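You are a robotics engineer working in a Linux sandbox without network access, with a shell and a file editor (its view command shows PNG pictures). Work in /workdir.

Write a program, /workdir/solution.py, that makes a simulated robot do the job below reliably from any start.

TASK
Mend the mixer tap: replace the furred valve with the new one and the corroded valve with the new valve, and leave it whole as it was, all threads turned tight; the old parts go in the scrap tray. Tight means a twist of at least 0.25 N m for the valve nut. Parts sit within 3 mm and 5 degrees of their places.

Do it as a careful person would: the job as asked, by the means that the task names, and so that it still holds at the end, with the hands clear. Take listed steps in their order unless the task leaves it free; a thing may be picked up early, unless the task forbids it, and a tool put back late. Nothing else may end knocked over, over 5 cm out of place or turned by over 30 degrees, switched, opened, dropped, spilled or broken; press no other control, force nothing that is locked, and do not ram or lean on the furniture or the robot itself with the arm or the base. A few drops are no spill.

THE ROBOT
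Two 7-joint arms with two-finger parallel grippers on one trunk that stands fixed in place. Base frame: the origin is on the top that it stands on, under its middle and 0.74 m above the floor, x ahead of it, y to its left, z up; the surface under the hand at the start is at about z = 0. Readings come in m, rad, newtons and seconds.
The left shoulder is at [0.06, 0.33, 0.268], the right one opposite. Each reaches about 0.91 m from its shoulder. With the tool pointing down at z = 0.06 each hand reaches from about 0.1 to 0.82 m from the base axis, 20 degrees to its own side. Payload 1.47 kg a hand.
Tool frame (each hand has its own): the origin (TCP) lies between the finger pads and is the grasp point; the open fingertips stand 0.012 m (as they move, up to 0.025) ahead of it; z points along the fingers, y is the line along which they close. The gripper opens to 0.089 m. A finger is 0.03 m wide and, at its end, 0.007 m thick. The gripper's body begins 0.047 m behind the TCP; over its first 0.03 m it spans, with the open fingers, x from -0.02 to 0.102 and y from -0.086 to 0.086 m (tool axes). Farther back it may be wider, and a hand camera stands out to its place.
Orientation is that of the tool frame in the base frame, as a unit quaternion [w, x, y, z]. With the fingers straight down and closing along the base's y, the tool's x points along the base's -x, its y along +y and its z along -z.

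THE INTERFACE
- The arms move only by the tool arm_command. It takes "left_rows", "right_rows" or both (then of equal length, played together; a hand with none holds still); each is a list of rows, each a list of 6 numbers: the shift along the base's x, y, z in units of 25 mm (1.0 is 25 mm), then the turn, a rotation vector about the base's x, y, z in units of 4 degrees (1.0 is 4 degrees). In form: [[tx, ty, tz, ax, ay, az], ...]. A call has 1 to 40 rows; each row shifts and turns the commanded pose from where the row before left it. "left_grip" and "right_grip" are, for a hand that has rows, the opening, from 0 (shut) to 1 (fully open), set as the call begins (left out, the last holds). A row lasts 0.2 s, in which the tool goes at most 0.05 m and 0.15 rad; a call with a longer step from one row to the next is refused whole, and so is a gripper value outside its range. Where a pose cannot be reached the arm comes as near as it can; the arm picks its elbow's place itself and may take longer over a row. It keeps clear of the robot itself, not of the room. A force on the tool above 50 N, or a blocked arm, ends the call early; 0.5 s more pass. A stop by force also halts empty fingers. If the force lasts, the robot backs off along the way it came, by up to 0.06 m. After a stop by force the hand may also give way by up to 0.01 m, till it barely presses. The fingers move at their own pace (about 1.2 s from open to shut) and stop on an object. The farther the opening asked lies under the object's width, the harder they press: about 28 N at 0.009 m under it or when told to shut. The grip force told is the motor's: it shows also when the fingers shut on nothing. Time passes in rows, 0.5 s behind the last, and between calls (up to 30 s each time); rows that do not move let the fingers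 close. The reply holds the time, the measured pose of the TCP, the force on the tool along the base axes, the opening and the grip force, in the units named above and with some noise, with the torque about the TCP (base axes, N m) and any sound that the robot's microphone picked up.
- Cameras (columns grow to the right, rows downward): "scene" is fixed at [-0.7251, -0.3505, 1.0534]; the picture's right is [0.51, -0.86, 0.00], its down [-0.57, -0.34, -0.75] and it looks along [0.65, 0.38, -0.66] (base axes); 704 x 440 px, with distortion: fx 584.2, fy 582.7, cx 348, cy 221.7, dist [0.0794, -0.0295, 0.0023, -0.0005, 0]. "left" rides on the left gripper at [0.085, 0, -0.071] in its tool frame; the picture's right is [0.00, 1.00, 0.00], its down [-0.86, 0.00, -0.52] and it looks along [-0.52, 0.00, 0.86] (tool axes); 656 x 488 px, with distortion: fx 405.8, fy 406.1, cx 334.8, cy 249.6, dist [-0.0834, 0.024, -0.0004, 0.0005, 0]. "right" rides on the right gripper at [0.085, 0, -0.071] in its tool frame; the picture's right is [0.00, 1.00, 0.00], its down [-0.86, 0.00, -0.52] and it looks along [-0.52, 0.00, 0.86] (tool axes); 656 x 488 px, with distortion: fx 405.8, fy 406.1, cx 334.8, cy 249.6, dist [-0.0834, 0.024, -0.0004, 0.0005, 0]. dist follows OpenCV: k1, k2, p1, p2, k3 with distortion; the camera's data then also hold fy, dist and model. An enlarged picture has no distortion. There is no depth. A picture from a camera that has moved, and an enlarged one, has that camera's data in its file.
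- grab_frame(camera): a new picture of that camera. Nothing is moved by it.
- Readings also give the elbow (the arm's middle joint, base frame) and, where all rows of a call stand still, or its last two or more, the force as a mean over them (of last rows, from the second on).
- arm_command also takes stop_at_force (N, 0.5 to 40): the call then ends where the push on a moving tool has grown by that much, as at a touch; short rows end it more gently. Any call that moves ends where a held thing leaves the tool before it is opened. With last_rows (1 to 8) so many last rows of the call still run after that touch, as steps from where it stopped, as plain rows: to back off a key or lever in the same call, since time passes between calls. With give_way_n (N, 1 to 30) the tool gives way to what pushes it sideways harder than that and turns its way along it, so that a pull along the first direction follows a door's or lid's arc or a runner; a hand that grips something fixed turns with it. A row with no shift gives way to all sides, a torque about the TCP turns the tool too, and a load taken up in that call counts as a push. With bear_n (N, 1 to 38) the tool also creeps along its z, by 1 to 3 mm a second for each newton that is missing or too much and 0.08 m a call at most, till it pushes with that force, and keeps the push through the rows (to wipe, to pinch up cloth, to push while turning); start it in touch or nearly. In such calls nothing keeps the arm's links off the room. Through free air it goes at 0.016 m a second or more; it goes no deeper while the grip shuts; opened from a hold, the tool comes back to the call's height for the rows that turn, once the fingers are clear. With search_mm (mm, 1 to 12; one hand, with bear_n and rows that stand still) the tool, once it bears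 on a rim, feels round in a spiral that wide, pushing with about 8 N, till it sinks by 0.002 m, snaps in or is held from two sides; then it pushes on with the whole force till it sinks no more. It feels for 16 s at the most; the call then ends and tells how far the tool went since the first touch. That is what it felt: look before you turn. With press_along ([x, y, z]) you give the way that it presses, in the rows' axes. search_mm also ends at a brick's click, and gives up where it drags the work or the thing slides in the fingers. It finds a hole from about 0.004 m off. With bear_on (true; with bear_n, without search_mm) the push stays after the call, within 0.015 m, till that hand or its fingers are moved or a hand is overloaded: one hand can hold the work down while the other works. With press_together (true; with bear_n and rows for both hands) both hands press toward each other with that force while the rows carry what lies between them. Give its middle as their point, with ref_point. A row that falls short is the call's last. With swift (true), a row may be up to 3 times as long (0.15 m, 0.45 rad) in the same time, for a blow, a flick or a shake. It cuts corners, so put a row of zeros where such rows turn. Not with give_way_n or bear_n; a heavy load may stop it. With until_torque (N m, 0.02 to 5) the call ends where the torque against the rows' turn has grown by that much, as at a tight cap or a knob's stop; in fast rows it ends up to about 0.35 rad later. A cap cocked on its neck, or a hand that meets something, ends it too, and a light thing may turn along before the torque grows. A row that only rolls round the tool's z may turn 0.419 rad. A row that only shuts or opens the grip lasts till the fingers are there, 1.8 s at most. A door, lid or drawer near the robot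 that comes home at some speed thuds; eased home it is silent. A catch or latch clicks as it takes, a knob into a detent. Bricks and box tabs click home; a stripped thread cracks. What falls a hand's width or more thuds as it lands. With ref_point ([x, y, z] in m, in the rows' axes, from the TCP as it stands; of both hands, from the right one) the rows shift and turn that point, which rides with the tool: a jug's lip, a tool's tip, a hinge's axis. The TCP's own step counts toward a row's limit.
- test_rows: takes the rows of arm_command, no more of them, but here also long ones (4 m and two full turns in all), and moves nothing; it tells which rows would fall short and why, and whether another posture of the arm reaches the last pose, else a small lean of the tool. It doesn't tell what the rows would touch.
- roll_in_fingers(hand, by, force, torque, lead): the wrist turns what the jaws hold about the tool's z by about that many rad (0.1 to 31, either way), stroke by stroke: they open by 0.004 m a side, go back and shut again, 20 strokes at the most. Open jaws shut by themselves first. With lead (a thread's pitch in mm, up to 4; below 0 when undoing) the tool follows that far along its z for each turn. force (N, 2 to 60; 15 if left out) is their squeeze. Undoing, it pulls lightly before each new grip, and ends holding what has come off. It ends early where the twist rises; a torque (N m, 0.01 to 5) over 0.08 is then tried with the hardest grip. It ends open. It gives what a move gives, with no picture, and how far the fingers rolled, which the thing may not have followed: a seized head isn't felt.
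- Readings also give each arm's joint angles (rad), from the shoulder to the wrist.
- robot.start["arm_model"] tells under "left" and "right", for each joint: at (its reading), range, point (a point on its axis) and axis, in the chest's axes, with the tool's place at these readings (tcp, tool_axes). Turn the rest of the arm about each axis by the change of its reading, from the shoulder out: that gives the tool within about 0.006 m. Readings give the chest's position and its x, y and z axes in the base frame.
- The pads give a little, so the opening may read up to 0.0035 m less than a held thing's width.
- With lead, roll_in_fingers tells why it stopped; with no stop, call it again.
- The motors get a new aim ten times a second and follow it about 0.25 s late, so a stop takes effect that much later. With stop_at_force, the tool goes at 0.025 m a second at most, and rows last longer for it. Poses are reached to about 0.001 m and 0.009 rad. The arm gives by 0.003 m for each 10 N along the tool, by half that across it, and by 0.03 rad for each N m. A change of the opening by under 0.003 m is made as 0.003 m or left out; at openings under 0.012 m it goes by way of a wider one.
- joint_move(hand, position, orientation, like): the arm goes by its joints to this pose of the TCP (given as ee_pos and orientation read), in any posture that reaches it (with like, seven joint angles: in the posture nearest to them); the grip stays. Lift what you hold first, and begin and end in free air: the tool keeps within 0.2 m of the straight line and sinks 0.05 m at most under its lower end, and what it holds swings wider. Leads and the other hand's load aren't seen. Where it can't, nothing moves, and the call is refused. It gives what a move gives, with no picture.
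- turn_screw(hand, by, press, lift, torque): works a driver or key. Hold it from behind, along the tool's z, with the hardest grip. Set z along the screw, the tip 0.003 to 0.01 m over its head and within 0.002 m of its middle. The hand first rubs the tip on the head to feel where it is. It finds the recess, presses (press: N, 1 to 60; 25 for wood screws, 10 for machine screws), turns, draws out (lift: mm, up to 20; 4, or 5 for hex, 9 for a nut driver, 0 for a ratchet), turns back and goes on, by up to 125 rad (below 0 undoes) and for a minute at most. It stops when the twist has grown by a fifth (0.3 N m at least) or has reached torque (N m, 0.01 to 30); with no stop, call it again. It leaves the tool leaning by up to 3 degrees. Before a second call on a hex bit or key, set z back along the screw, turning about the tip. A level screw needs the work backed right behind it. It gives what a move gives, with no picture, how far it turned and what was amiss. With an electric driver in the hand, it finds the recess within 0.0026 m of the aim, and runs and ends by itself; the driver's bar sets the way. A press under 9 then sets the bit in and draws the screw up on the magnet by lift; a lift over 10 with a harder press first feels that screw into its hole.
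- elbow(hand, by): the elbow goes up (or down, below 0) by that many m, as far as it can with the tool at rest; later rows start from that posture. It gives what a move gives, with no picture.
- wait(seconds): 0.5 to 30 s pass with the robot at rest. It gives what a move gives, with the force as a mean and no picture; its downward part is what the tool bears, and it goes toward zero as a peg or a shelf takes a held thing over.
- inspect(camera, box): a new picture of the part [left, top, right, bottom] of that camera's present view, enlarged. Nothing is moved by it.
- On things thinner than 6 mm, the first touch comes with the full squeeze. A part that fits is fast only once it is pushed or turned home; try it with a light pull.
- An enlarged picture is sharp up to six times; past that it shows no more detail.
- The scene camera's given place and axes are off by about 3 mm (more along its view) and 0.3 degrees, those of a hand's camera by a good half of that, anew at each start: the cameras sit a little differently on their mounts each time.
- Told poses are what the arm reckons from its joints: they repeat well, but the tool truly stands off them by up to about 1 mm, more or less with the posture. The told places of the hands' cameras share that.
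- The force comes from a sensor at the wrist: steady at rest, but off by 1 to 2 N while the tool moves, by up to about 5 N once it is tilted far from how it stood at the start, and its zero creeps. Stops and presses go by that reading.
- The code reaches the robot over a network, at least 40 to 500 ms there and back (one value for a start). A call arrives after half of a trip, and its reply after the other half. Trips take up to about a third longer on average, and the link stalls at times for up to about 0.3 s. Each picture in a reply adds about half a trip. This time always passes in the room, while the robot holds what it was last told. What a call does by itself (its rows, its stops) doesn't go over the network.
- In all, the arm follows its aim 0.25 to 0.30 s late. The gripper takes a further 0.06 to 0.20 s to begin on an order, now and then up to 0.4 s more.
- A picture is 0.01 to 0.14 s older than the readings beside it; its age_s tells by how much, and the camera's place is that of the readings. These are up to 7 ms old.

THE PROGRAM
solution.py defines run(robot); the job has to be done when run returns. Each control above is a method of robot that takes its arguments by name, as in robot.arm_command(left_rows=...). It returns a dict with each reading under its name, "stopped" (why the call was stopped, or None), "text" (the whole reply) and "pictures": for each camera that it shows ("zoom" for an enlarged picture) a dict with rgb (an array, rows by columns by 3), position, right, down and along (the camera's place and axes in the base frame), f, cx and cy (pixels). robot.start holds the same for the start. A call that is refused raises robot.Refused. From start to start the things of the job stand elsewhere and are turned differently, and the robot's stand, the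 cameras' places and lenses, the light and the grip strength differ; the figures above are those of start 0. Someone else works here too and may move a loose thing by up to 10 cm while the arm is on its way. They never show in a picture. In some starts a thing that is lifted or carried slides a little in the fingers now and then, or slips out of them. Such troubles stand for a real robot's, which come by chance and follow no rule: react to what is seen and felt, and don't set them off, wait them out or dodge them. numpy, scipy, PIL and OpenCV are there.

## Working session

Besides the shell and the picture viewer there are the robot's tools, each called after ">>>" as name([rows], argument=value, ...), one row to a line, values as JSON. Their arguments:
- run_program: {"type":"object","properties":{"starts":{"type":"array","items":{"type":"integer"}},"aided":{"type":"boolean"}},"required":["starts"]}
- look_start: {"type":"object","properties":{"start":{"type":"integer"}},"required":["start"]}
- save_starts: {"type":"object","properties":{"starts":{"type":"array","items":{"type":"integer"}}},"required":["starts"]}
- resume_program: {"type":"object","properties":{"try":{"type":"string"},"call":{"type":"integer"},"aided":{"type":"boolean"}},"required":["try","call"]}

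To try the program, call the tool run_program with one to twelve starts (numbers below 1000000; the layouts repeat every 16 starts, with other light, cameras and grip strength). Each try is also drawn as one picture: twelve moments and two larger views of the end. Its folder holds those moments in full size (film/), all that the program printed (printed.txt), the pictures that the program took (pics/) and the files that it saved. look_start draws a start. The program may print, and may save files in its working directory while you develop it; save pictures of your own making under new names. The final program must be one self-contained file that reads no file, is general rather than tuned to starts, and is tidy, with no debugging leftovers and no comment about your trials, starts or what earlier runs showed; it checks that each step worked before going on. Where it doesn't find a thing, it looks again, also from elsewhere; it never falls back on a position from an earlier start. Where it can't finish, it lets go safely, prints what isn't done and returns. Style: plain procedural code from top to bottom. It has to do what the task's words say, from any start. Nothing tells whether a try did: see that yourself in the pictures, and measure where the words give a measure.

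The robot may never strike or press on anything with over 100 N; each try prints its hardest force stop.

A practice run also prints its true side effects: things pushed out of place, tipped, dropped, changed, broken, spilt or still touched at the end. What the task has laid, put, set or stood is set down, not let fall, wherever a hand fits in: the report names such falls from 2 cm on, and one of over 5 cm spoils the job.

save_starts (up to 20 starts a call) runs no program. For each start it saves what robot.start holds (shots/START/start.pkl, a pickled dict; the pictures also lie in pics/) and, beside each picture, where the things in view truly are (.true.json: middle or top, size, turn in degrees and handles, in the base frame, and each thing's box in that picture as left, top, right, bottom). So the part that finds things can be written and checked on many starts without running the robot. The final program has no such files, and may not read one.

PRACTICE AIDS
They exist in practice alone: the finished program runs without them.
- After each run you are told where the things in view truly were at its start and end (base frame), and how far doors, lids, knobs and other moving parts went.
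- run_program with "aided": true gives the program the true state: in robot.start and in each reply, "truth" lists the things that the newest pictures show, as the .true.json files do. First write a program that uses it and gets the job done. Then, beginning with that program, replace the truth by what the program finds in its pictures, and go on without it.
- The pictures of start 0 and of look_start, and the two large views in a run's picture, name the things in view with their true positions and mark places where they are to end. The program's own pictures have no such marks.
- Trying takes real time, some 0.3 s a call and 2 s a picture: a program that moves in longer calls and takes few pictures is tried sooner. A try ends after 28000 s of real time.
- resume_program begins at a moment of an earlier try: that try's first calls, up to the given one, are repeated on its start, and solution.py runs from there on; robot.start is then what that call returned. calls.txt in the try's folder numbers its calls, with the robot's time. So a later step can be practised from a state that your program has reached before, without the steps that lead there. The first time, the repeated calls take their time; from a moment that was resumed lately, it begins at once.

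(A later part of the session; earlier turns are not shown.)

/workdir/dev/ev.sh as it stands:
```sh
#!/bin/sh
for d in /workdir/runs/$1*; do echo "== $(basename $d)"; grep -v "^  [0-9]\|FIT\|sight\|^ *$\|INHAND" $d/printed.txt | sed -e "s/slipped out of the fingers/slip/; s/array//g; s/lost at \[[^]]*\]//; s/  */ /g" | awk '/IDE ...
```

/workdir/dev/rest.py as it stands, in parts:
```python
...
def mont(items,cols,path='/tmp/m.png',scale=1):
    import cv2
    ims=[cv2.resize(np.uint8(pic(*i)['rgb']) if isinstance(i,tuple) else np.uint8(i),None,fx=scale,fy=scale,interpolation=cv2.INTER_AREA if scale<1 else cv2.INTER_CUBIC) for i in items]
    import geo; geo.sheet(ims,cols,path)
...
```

>>> run_program(starts=[96,97,98,99,100,103,104,105,106,108,109,110])

```text
start 96: the program ran to its end; ended at 1206 s after 690 calls; force stops 0; side effects: none; picture: runs/031_start96/film.png
truly, at the start (base frame, m): new valve middle [0.258, 0.363, 0.033], turned -178.0 degrees; tap shroud middle [0.155, 0.19, 0.117], turned -90.0 degrees; new valve middle [0.263, 0.54, 0.033], turned 106.0 degrees; tap shroud middle [0.155, 0.01, 0.117], turned -90.0 degrees; hot tap head middle [0.155, 0.19, 0.15], turned -90.0 degrees; cold tap head middle [0.155, 0.01, 0.15], turned -90.0 degrees; tap scrap top [0.058, -0.142, 0.004], turned -56.0 degrees; mixer tap leaflet middle [0.439, -0.085, 0.133], turned -104.0 degrees
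truly, at the end (base frame, m): tap shroud middle [0.155, 0.191, 0.117], turned -90.0 degrees; tap shroud middle [0.155, 0.009, 0.117], turned -90.0 degrees; hot tap head middle [0.155, 0.19, 0.15], turned -90.0 degrees; cold tap head middle [0.155, 0.01, 0.15], turned -90.0 degrees; furred valve middle [0.059, -0.142, 0.037], turned -136.0 degrees; corroded valve middle [0.04, -0.117, 0.037], turned -72.0 degrees; tap scrap top [0.058, -0.142, 0.004], turned -56.0 degrees; mixer tap leaflet middle [0.439, -0.085, 0.133], turned -104.0 degrees

start 97: the program ran to its end; ended at 1473 s after 769 calls; force stops 0; side effects: none; picture: runs/031_start97/film.png
truly, at the start (base frame, m): new valve middle [0.21, 0.177, 0.033], turned -136.0 degrees; tap shroud middle [0.205, -0.11, 0.117], turned -90.0 degrees; tap shroud middle [0.205, -0.29, 0.117], turned -90.0 degrees; hot tap head middle [0.205, -0.11, 0.15], turned -90.0 degrees; cold tap head middle [0.205, -0.29, 0.15], turned -90.0 degrees; tap scrap top [0.272, -0.543, 0.004], turned -95.0 degrees
truly, at the end (base frame, m): tap shroud middle [0.205, -0.11, 0.117], turned -90.0 degrees; tap shroud middle [0.205, -0.291, 0.117], turned -29.0 degrees; hot tap head middle [0.205, -0.11, 0.15], turned -90.0 degrees; cold tap head middle [0.205, -0.29, 0.15], turned -90.0 degrees; furred valve middle [0.271, -0.546, 0.037], turned 29.0 degrees; corroded valve middle [0.275, -0.512, 0.037], turned 44.0 degrees; tap scrap top [0.272, -0.543, 0.004], turned -95.0 degrees; mixer tap leaflet middle [0.455, -0.503, 0.133], turned -89.0 degrees; scrap tray middle [0.272, -0.543, 0.014], turned -95.0 degrees

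start 98: the program ran to its end; ended at 1114 s after 527 calls; force stops 0; side effects: none; picture: runs/031_start98/film.png
truly, at the start (base frame, m): new valve middle [0.46, -0.163, 0.033], turned 24.0 degrees; tap shroud middle [0.41, -0.095, 0.117], turned 0.0 degrees; new valve middle [0.123, 0.024, 0.033], turned -13.0 degrees; tap shroud middle [0.59, -0.095, 0.117], turned 0.0 degrees; hot tap head middle [0.41, -0.095, 0.15], turned 0.0 degrees; cold tap head middle [0.59, -0.095, 0.15], turned 0.0 degrees; tap scrap top [0.835, -0.122, 0.004], turned 37.0 degrees
truly, at the end (base frame, m): new valve middle [0.41, -0.095, 0.121], turned 99.0 degrees; tap shroud middle [0.41, -0.095, 0.117], turned -60.0 degrees; tap shroud middle [0.591, -0.094, 0.117], turned -15.0 degrees; hot tap head middle [0.41, -0.095, 0.15], turned 0.0 degrees; cold tap head middle [0.59, -0.095, 0.15], turned 0.0 degrees; furred valve middle [0.812, -0.139, 0.037], turned -1.0 degrees; corroded valve middle [0.859, -0.104, 0.037], turned -60.0 degrees; tap scrap top [0.835, -0.122, 0.004], turned 37.0 degrees; mixer tap leaflet middle [0.861, 0.197, 0.133], turned -8.0 degrees; scrap tray middle [0.835, -0.122, 0.014], turned 37.0 degrees

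start 99: the program ran to its end; ended at 1020 s after 528 calls; force stops 0; side effects: none; picture: runs/031_start99/film.png
truly, at the start (base frame, m): new valve middle [0.479, 0.264, 0.033], turned -43.0 degrees; tap shroud middle [0.255, 0.04, 0.117], turned -90.0 degrees; new valve middle [0.181, 0.001, 0.033], turned -31.0 degrees; tap shroud middle [0.255, -0.14, 0.117], turned -90.0 degrees; hot tap head middle [0.255, 0.04, 0.15], turned -90.0 degrees; cold tap head middle [0.255, -0.14, 0.15], turned -90.0 degrees; tap scrap top [0.312, -0.349, 0.004], turned -73.0 degrees; scrap tray middle [0.312, -0.349, 0.014], turned -73.0 degrees
truly, at the end (base frame, m): tap shroud middle [0.256, 0.04, 0.117], turned -90.0 degrees; tap shroud middle [0.255, -0.141, 0.117], turned -91.0 degrees; hot tap head middle [0.255, 0.04, 0.15], turned -90.0 degrees; cold tap head middle [0.255, -0.14, 0.15], turned -90.0 degrees; furred valve middle [0.313, -0.35, 0.037], turned -134.0 degrees; corroded valve middle [0.323, -0.316, 0.037], turned -45.0 degrees; tap scrap top [0.312, -0.349, 0.004], turned -73.0 degrees; mixer tap leaflet middle [0.665, -0.302, 0.133], turned -87.0 degrees

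start 100: the program ran to its end; ended at 1105 s after 590 calls; force stops 0; side effects: none; picture: runs/031_start100/film.png
truly, at the start (base frame, m): new valve middle [0.372, 0.209, 0.033], turned 41.0 degrees; tap shroud middle [0.255, 0.14, 0.117], turned -90.0 degrees; new valve middle [0.15, 0.153, 0.033], turned -176.0 degrees; tap shroud middle [0.255, -0.04, 0.117], turned -90.0 degrees; hot tap head middle [0.255, 0.14, 0.15], turned -90.0 degrees; cold tap head middle [0.255, -0.04, 0.15], turned -90.0 degrees; tap scrap top [0.228, -0.24, 0.004], turned -121.0 degrees; mixer tap leaflet middle [0.565, -0.228, 0.133], turned -93.0 degrees; valve block middle [0.255, 0.33, 0.008], turned -90.0 degrees
truly, at the end (base frame, m): tap shroud middle [0.256, -0.041, 0.117], turned -150.0 degrees; cold tap head middle [0.255, -0.04, 0.15], turned -89.0 degrees; furred valve middle [0.232, -0.24, 0.037], turned -105.0 degrees; corroded valve middle [0.231, -0.205, 0.037], turned -120.0 degrees; tap scrap top [0.228, -0.24, 0.004], turned -121.0 degrees; mixer tap leaflet middle [0.565, -0.228, 0.133], turned -93.0 degrees

start 103: the program ran to its end; ended at 1819 s after 897 calls; force stops 0; side effects: none; picture: runs/031_start103/film.png
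truly, at the start (base frame, m): new valve middle [0.024, 0.218, 0.033], turned -25.0 degrees; tap shroud middle [0.205, -0.01, 0.117], turned -90.0 degrees; new valve middle [0.098, -0.077, 0.033], turned 91.0 degrees; tap shroud middle [0.205, -0.19, 0.117], turned -90.0 degrees; hot tap head middle [0.205, -0.01, 0.15], turned -90.0 degrees; cold tap head middle [0.205, -0.19, 0.15], turned -90.0 degrees; tap scrap top [0.198, -0.394, 0.004], turned -111.0 degrees; mixer tap leaflet middle [0.452, -0.417, 0.133], turned -80.0 degrees; scrap tray middle [0.198, -0.394, 0.014], turned -111.0 degrees
truly, at the end (base frame, m): tap shroud middle [0.205, -0.009, 0.117], turned 52.0 degrees; tap shroud middle [0.205, -0.191, 0.117], turned 112.0 degrees; hot tap head middle [0.205, -0.01, 0.15], turned -90.0 degrees; cold tap head middle [0.205, -0.19, 0.15], turned -90.0 degrees; furred valve middle [0.209, -0.366, 0.037], turned -136.0 degrees; corroded valve middle [0.186, -0.425, 0.037], turned -135.0 degrees; tap scrap top [0.198, -0.394, 0.004], turned -111.0 degrees

start 104: the program ran to its end; ended at 1027 s after 584 calls; force stops 0; side effects: none; picture: runs/031_start104/film.png
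truly, at the start (base frame, m): new valve middle [0.394, 0.155, 0.033], turned 125.0 degrees; tap shroud middle [0.255, -0.01, 0.117], turned -90.0 degrees; new valve middle [0.362, 0.041, 0.033], turned 29.0 degrees; tap shroud middle [0.255, -0.19, 0.117], turned -90.0 degrees; hot tap head middle [0.255, -0.01, 0.15], turned -90.0 degrees; cold tap head middle [0.255, -0.19, 0.15], turned -90.0 degrees; tap scrap top [0.285, -0.394, 0.004], turned -82.0 degrees; mixer tap leaflet middle [0.534, -0.325, 0.133], turned -103.0 degrees; scrap tray middle [0.285, -0.394, 0.014], turned -82.0 degrees
truly, at the end (base frame, m): tap shroud middle [0.255, -0.009, 0.117], turned -90.0 degrees; tap shroud middle [0.255, -0.191, 0.117], turned -105.0 degrees; hot tap head middle [0.255, -0.01, 0.15], turned -90.0 degrees; cold tap head middle [0.255, -0.19, 0.15], turned -89.0 degrees; furred valve middle [0.286, -0.395, 0.037], turned 47.0 degrees; corroded valve middle [0.288, -0.426, 0.037], turned 150.0 degrees; tap scrap top [0.285, -0.394, 0.004], turned -82.0 degrees; mixer tap leaflet middle [0.534, -0.325, 0.133], turned -103.0 degrees

start 105: the program ran to its end; ended at 1381 s after 678 calls; force stops 0; side effects: none; picture: runs/031_start105/film.png
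truly, at the start (base frame, m): new valve middle [0.093, 0.231, 0.033], turned -122.0 degrees; tap shroud middle [0.255, 0.14, 0.117], turned -90.0 degrees; new valve middle [0.123, 0.119, 0.033], turned 74.0 degrees; tap shroud middle [0.255, -0.04, 0.117], turned -90.0 degrees; hot tap head middle [0.255, 0.14, 0.15], turned -90.0 degrees; cold tap head middle [0.255, -0.04, 0.15], turned -90.0 degrees; tap scrap top [0.132, -0.177, 0.004], turned -81.0 degrees; mixer tap leaflet middle [0.563, -0.177, 0.133], turned -105.0 degrees; valve block middle [0.255, 0.33, 0.008], turned -90.0 degrees
truly, at the end (base frame, m): tap shroud middle [0.256, 0.14, 0.117], turned -77.0 degrees; tap shroud middle [0.255, -0.04, 0.117], turned -122.0 degrees; hot tap head middle [0.255, 0.14, 0.15], turned -90.0 degrees; cold tap head middle [0.255, -0.04, 0.15], turned -90.0 degrees; furred valve middle [0.129, -0.175, 0.037], turned -46.0 degrees; corroded valve middle [0.145, -0.143, 0.037], turned -150.0 degrees; tap scrap top [0.132, -0.177, 0.004], turned -81.0 degrees; mixer tap leaflet middle [0.563, -0.177, 0.133], turned -105.0 degrees

start 106: the program ran to its end; ended at 1159 s after 571 calls; force stops 0; side effects: none; picture: runs/031_start106/film.png
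truly, at the start (base frame, m): tap shroud middle [0.255, 0.34, 0.117], turned -90.0 degrees; new valve middle [0.319, 0.332, 0.033], turned -114.0 degrees; tap shroud middle [0.255, 0.16, 0.117], turned -90.0 degrees; hot tap head middle [0.255, 0.34, 0.15], turned -90.0 degrees; cold tap head middle [0.255, 0.16, 0.15], turned -90.0 degrees; tap scrap top [0.154, -0.053, 0.004], turned -126.0 degrees; mixer tap leaflet middle [0.524, -0.109, 0.133], turned -78.0 degrees; scrap tray middle [0.154, -0.053, 0.014], turned -126.0 degrees
truly, at the end (base frame, m): tap shroud middle [0.255, 0.34, 0.117], turned -88.0 degrees; tap shroud middle [0.255, 0.159, 0.117], turned -110.0 degrees; hot tap head middle [0.255, 0.34, 0.15], turned -90.0 degrees; cold tap head middle [0.255, 0.16, 0.15], turned -90.0 degrees; furred valve middle [0.153, -0.053, 0.037], turned -106.0 degrees; corroded valve middle [0.172, -0.027, 0.037], turned 30.0 degrees; tap scrap top [0.154, -0.053, 0.004], turned -126.0 degrees; mixer tap leaflet middle [0.524, -0.109, 0.133], turned -78.0 degrees; scrap tray middle [0.154, -0.053, 0.014], turned -126.0 degrees

start 108: the program ran to its end; ended at 1213 s after 568 calls; force stops 0; side effects: none; picture: runs/031_start108/film.png
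truly, at the start (base frame, m): new valve middle [0.117, 0.006, 0.033], turned -113.0 degrees; tap shroud middle [0.255, 0.09, 0.117], turned -90.0 degrees; new valve middle [0.13, 0.19, 0.033], turned -138.0 degrees; tap shroud middle [0.255, -0.09, 0.117], turned -90.0 degrees; hot tap head middle [0.255, 0.09, 0.15], turned -90.0 degrees; cold tap head middle [0.255, -0.09, 0.15], turned -90.0 degrees; tap scrap top [0.223, -0.298, 0.004], turned -99.0 degrees; mixer tap leaflet middle [0.549, -0.311, 0.133], turned -93.0 degrees
truly, at the end (base frame, m): tap shroud middle [0.255, 0.091, 0.117], turned -105.0 degrees; tap shroud middle [0.256, -0.091, 0.117], turned -90.0 degrees; hot tap head middle [0.255, 0.09, 0.15], turned -90.0 degrees; cold tap head middle [0.255, -0.09, 0.15], turned -89.0 degrees; furred valve middle [0.225, -0.298, 0.037], turned -1.0 degrees; corroded valve middle [0.23, -0.267, 0.037], turned -136.0 degrees; tap scrap top [0.223, -0.298, 0.004], turned -99.0 degrees; mixer tap leaflet middle [0.549, -0.311, 0.133], turned -93.0 degrees

start 109: the program ran to its end; ended at 1006 s after 560 calls; force stops 0; side effects: none; picture: runs/031_start109/film.png
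truly, at the start (base frame, m): new valve middle [0.287, 0.278, 0.033], turned -124.0 degrees; tap shroud middle [0.255, 0.04, 0.117], turned -90.0 degrees; new valve middle [0.34, 0.135, 0.033], turned -66.0 degrees; tap shroud middle [0.255, -0.14, 0.117], turned -90.0 degrees; hot tap head middle [0.255, 0.04, 0.15], turned -90.0 degrees; cold tap head middle [0.255, -0.14, 0.15], turned -90.0 degrees; tap scrap top [0.219, -0.345, 0.004], turned -116.0 degrees; mixer tap leaflet middle [0.622, -0.288, 0.133], turned -78.0 degrees; valve block middle [0.247, 0.272, 0.008], turned -96.0 degrees; scrap tray middle [0.219, -0.345, 0.014], turned -116.0 degrees
truly, at the end (base frame, m): tap shroud middle [0.256, 0.041, 0.117], turned -109.0 degrees; tap shroud middle [0.255, -0.141, 0.117], turned -74.0 degrees; hot tap head middle [0.255, 0.04, 0.15], turned -90.0 degrees; cold tap head middle [0.255, -0.14, 0.15], turned -90.0 degrees; furred valve middle [0.221, -0.346, 0.037], turned -15.0 degrees; corroded valve middle [0.216, -0.311, 0.037], turned -109.0 degrees; tap scrap top [0.219, -0.345, 0.004], turned -116.0 degrees; mixer tap leaflet middle [0.622, -0.288, 0.133], turned -78.0 degrees

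start 110: the program ran to its end; ended at 1125 s after 643 calls; force stops 0; side effects: none; picture: runs/031_start110/film.png
truly, at the start (base frame, m): new valve middle [0.276, 0.345, 0.033], turned 49.0 degrees; tap shroud middle [0.255, 0.19, 0.117], turned -90.0 degrees; new valve middle [0.345, 0.36, 0.033], turned 4.0 degrees; tap shroud middle [0.255, 0.01, 0.117], turned -90.0 degrees; hot tap head middle [0.255, 0.19, 0.15], turned -90.0 degrees; cold tap head middle [0.255, 0.01, 0.15], turned -90.0 degrees; tap scrap top [0.279, -0.183, 0.004], turned -85.0 degrees
truly, at the end (base frame, m): tap shroud middle [0.255, 0.191, 0.117], turned -74.0 degrees; tap shroud middle [0.256, 0.011, 0.117], turned -120.0 degrees; hot tap head middle [0.255, 0.19, 0.15], turned -90.0 degrees; cold tap head middle [0.255, 0.01, 0.15], turned 180.0 degrees; furred valve middle [0.278, -0.184, 0.037], turned -59.0 degrees; corroded valve middle [0.282, -0.215, 0.037], turned -104.0 degrees; tap scrap top [0.279, -0.183, 0.004], turned -85.0 degrees; mixer tap leaflet middle [0.569, -0.153, 0.133], turned -81.0 degrees; scrap tray middle [0.279, -0.183, 0.014], turned -85.0 degrees
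```

```bash
cd /workdir; dev/ev.sh 031 | sed 's/truth None//' | grep -v '^$'; for d in runs/031*; do echo -n "$(basename $d): twist"; awk '/turn<tighten/{for(i=1;i<=NF;i++) if($i=="Tz") t=$(i+1); p=1; next} p&&/set_jaws<screw_down/{printf " %s",t; p=0}' $d/printed.txt; echo -n " snaps $(grep -c 'heard: .*snap' $d/printed.txt) leant $(grep -c leant $d/printed.txt) maxF "; grep -o "F\[[^]]*\]" $d/printed.txt | tr -d 'F[]' | awk '{m=sqrt($1*$1+$2*$2+$3*$3); if(m>M)M=m} END{printf "%.0f\n",M}'; done
```

```text
== 031_start100
cpu 41 | 
== 031_start103
the hot shroud is not where it was | id1.20  -> bench [0.3102 0.1618 0.0152] tilt 0 
the hot shroud slip | id0.87  -> bench [0.3657 0.1661 0.0152] tilt 180 
the hot shroud is not where it was | id1.11  -> bench [0.2893 0.2093 0.0152] tilt 0 
the hot shroud is not where it was | id0.50 id1.07  -> bench [0.2874 0.2088 0.0152] tilt 0 
the hot shroud is not where it was | id1.12  -> bench [0.2892 0.2091 0.0152] tilt 0 
the cold shroud slip | id0.79  -> bench [ 0.4587 -0.0603 0.0152] tilt 180 
cpu 138 | 
== 031_start104
the cold nut was not between the fingers | id1.48  -> bench [0.4907 0.0564 0.0078] tilt 0 
cpu 45 | 
== 031_start105
the cold nut was not between the fingers | id1.46  -> bench [0.3832 0.2711 0.0078] tilt 0 
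the cold shroud slip | id1.21  -> bench [ 0.3647 -0.036 0.0152] tilt 0 
cpu 68 | 
== 031_start106
the hot nut was not between the fingers | id1.43  -> bench [0.4726 0.3916 0.0078] tilt 0 
cpu 41 | 
== 031_start108
cpu 40 | 
== 031_start109
cpu 38 | 
== 031_start110
the cold head was not between the fingers | id1.13  -> bench [0.4318 0.184 0.0162] tilt 0 
cpu 52 | 
== 031_start96
cpu 47 | 
== 031_start97
the new valve was not between the fingers | id0.00 id0.83  -> bench [ 0.2678 -0.1348 0.033 ] tilt 0 
the new valve was not between the fingers | id0.02 id0.79  -> bench [ 0.2637 -0.1358 0.033 ] tilt 0 
cpu 81 | 
== 031_start98
the cold nut is not where it was | id1.44  -> bench [ 0.3793 -0.2281 0.0078] tilt 0 
cpu 38 | 
== 031_start99
cpu 34 | 
031_start100: twist 0.46 0.44 snaps 2 leant 0 maxF 27
031_start103: twist 0.36 0.34 snaps 2 leant 0 maxF 24
031_start104: twist 0.39 0.34 snaps 2 leant 0 maxF 33
031_start105: twist 0.44 0.42 snaps 2 leant 0 maxF 22
031_start106: twist 0.34 0.41 snaps 2 leant 0 maxF 29
031_start108: twist 0.46 0.42 snaps 2 leant 0 maxF 25
031_start109: twist 0.46 0.45 snaps 2 leant 0 maxF 31
031_start110: twist 0.38 0.34 snaps 2 leant 0 maxF 23
031_start96: twist 0.40 0.35 snaps 2 leant 0 maxF 27
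031_start97: twist 0.39 0.40 snaps 2 leant 0 maxF 31
031_start98: twist 0.40 0.50 snaps 2 leant 0 maxF 26
031_start99: twist 0.48 0.42 snaps 2 leant 0 maxF 31
```

```bash
cd /workdir && ls runs/031_start96/film | tail -4; python3 - <<'E'
import sys,glob; sys.path.insert(0,'dev')
from rest import *
ims=[]
for s in (96,97,98,99,100,103,104,105,106,108,109,110):
    im=np.array(Image.open(f'runs/031_start{s}/film.png').convert('RGB'))[600:,:640]
    ims.append(im)
mont(ims,4,scale=0.62)
E
```

```text
08_737s.png
09_866s.png
10_1067s.png
11_1206s.png
```

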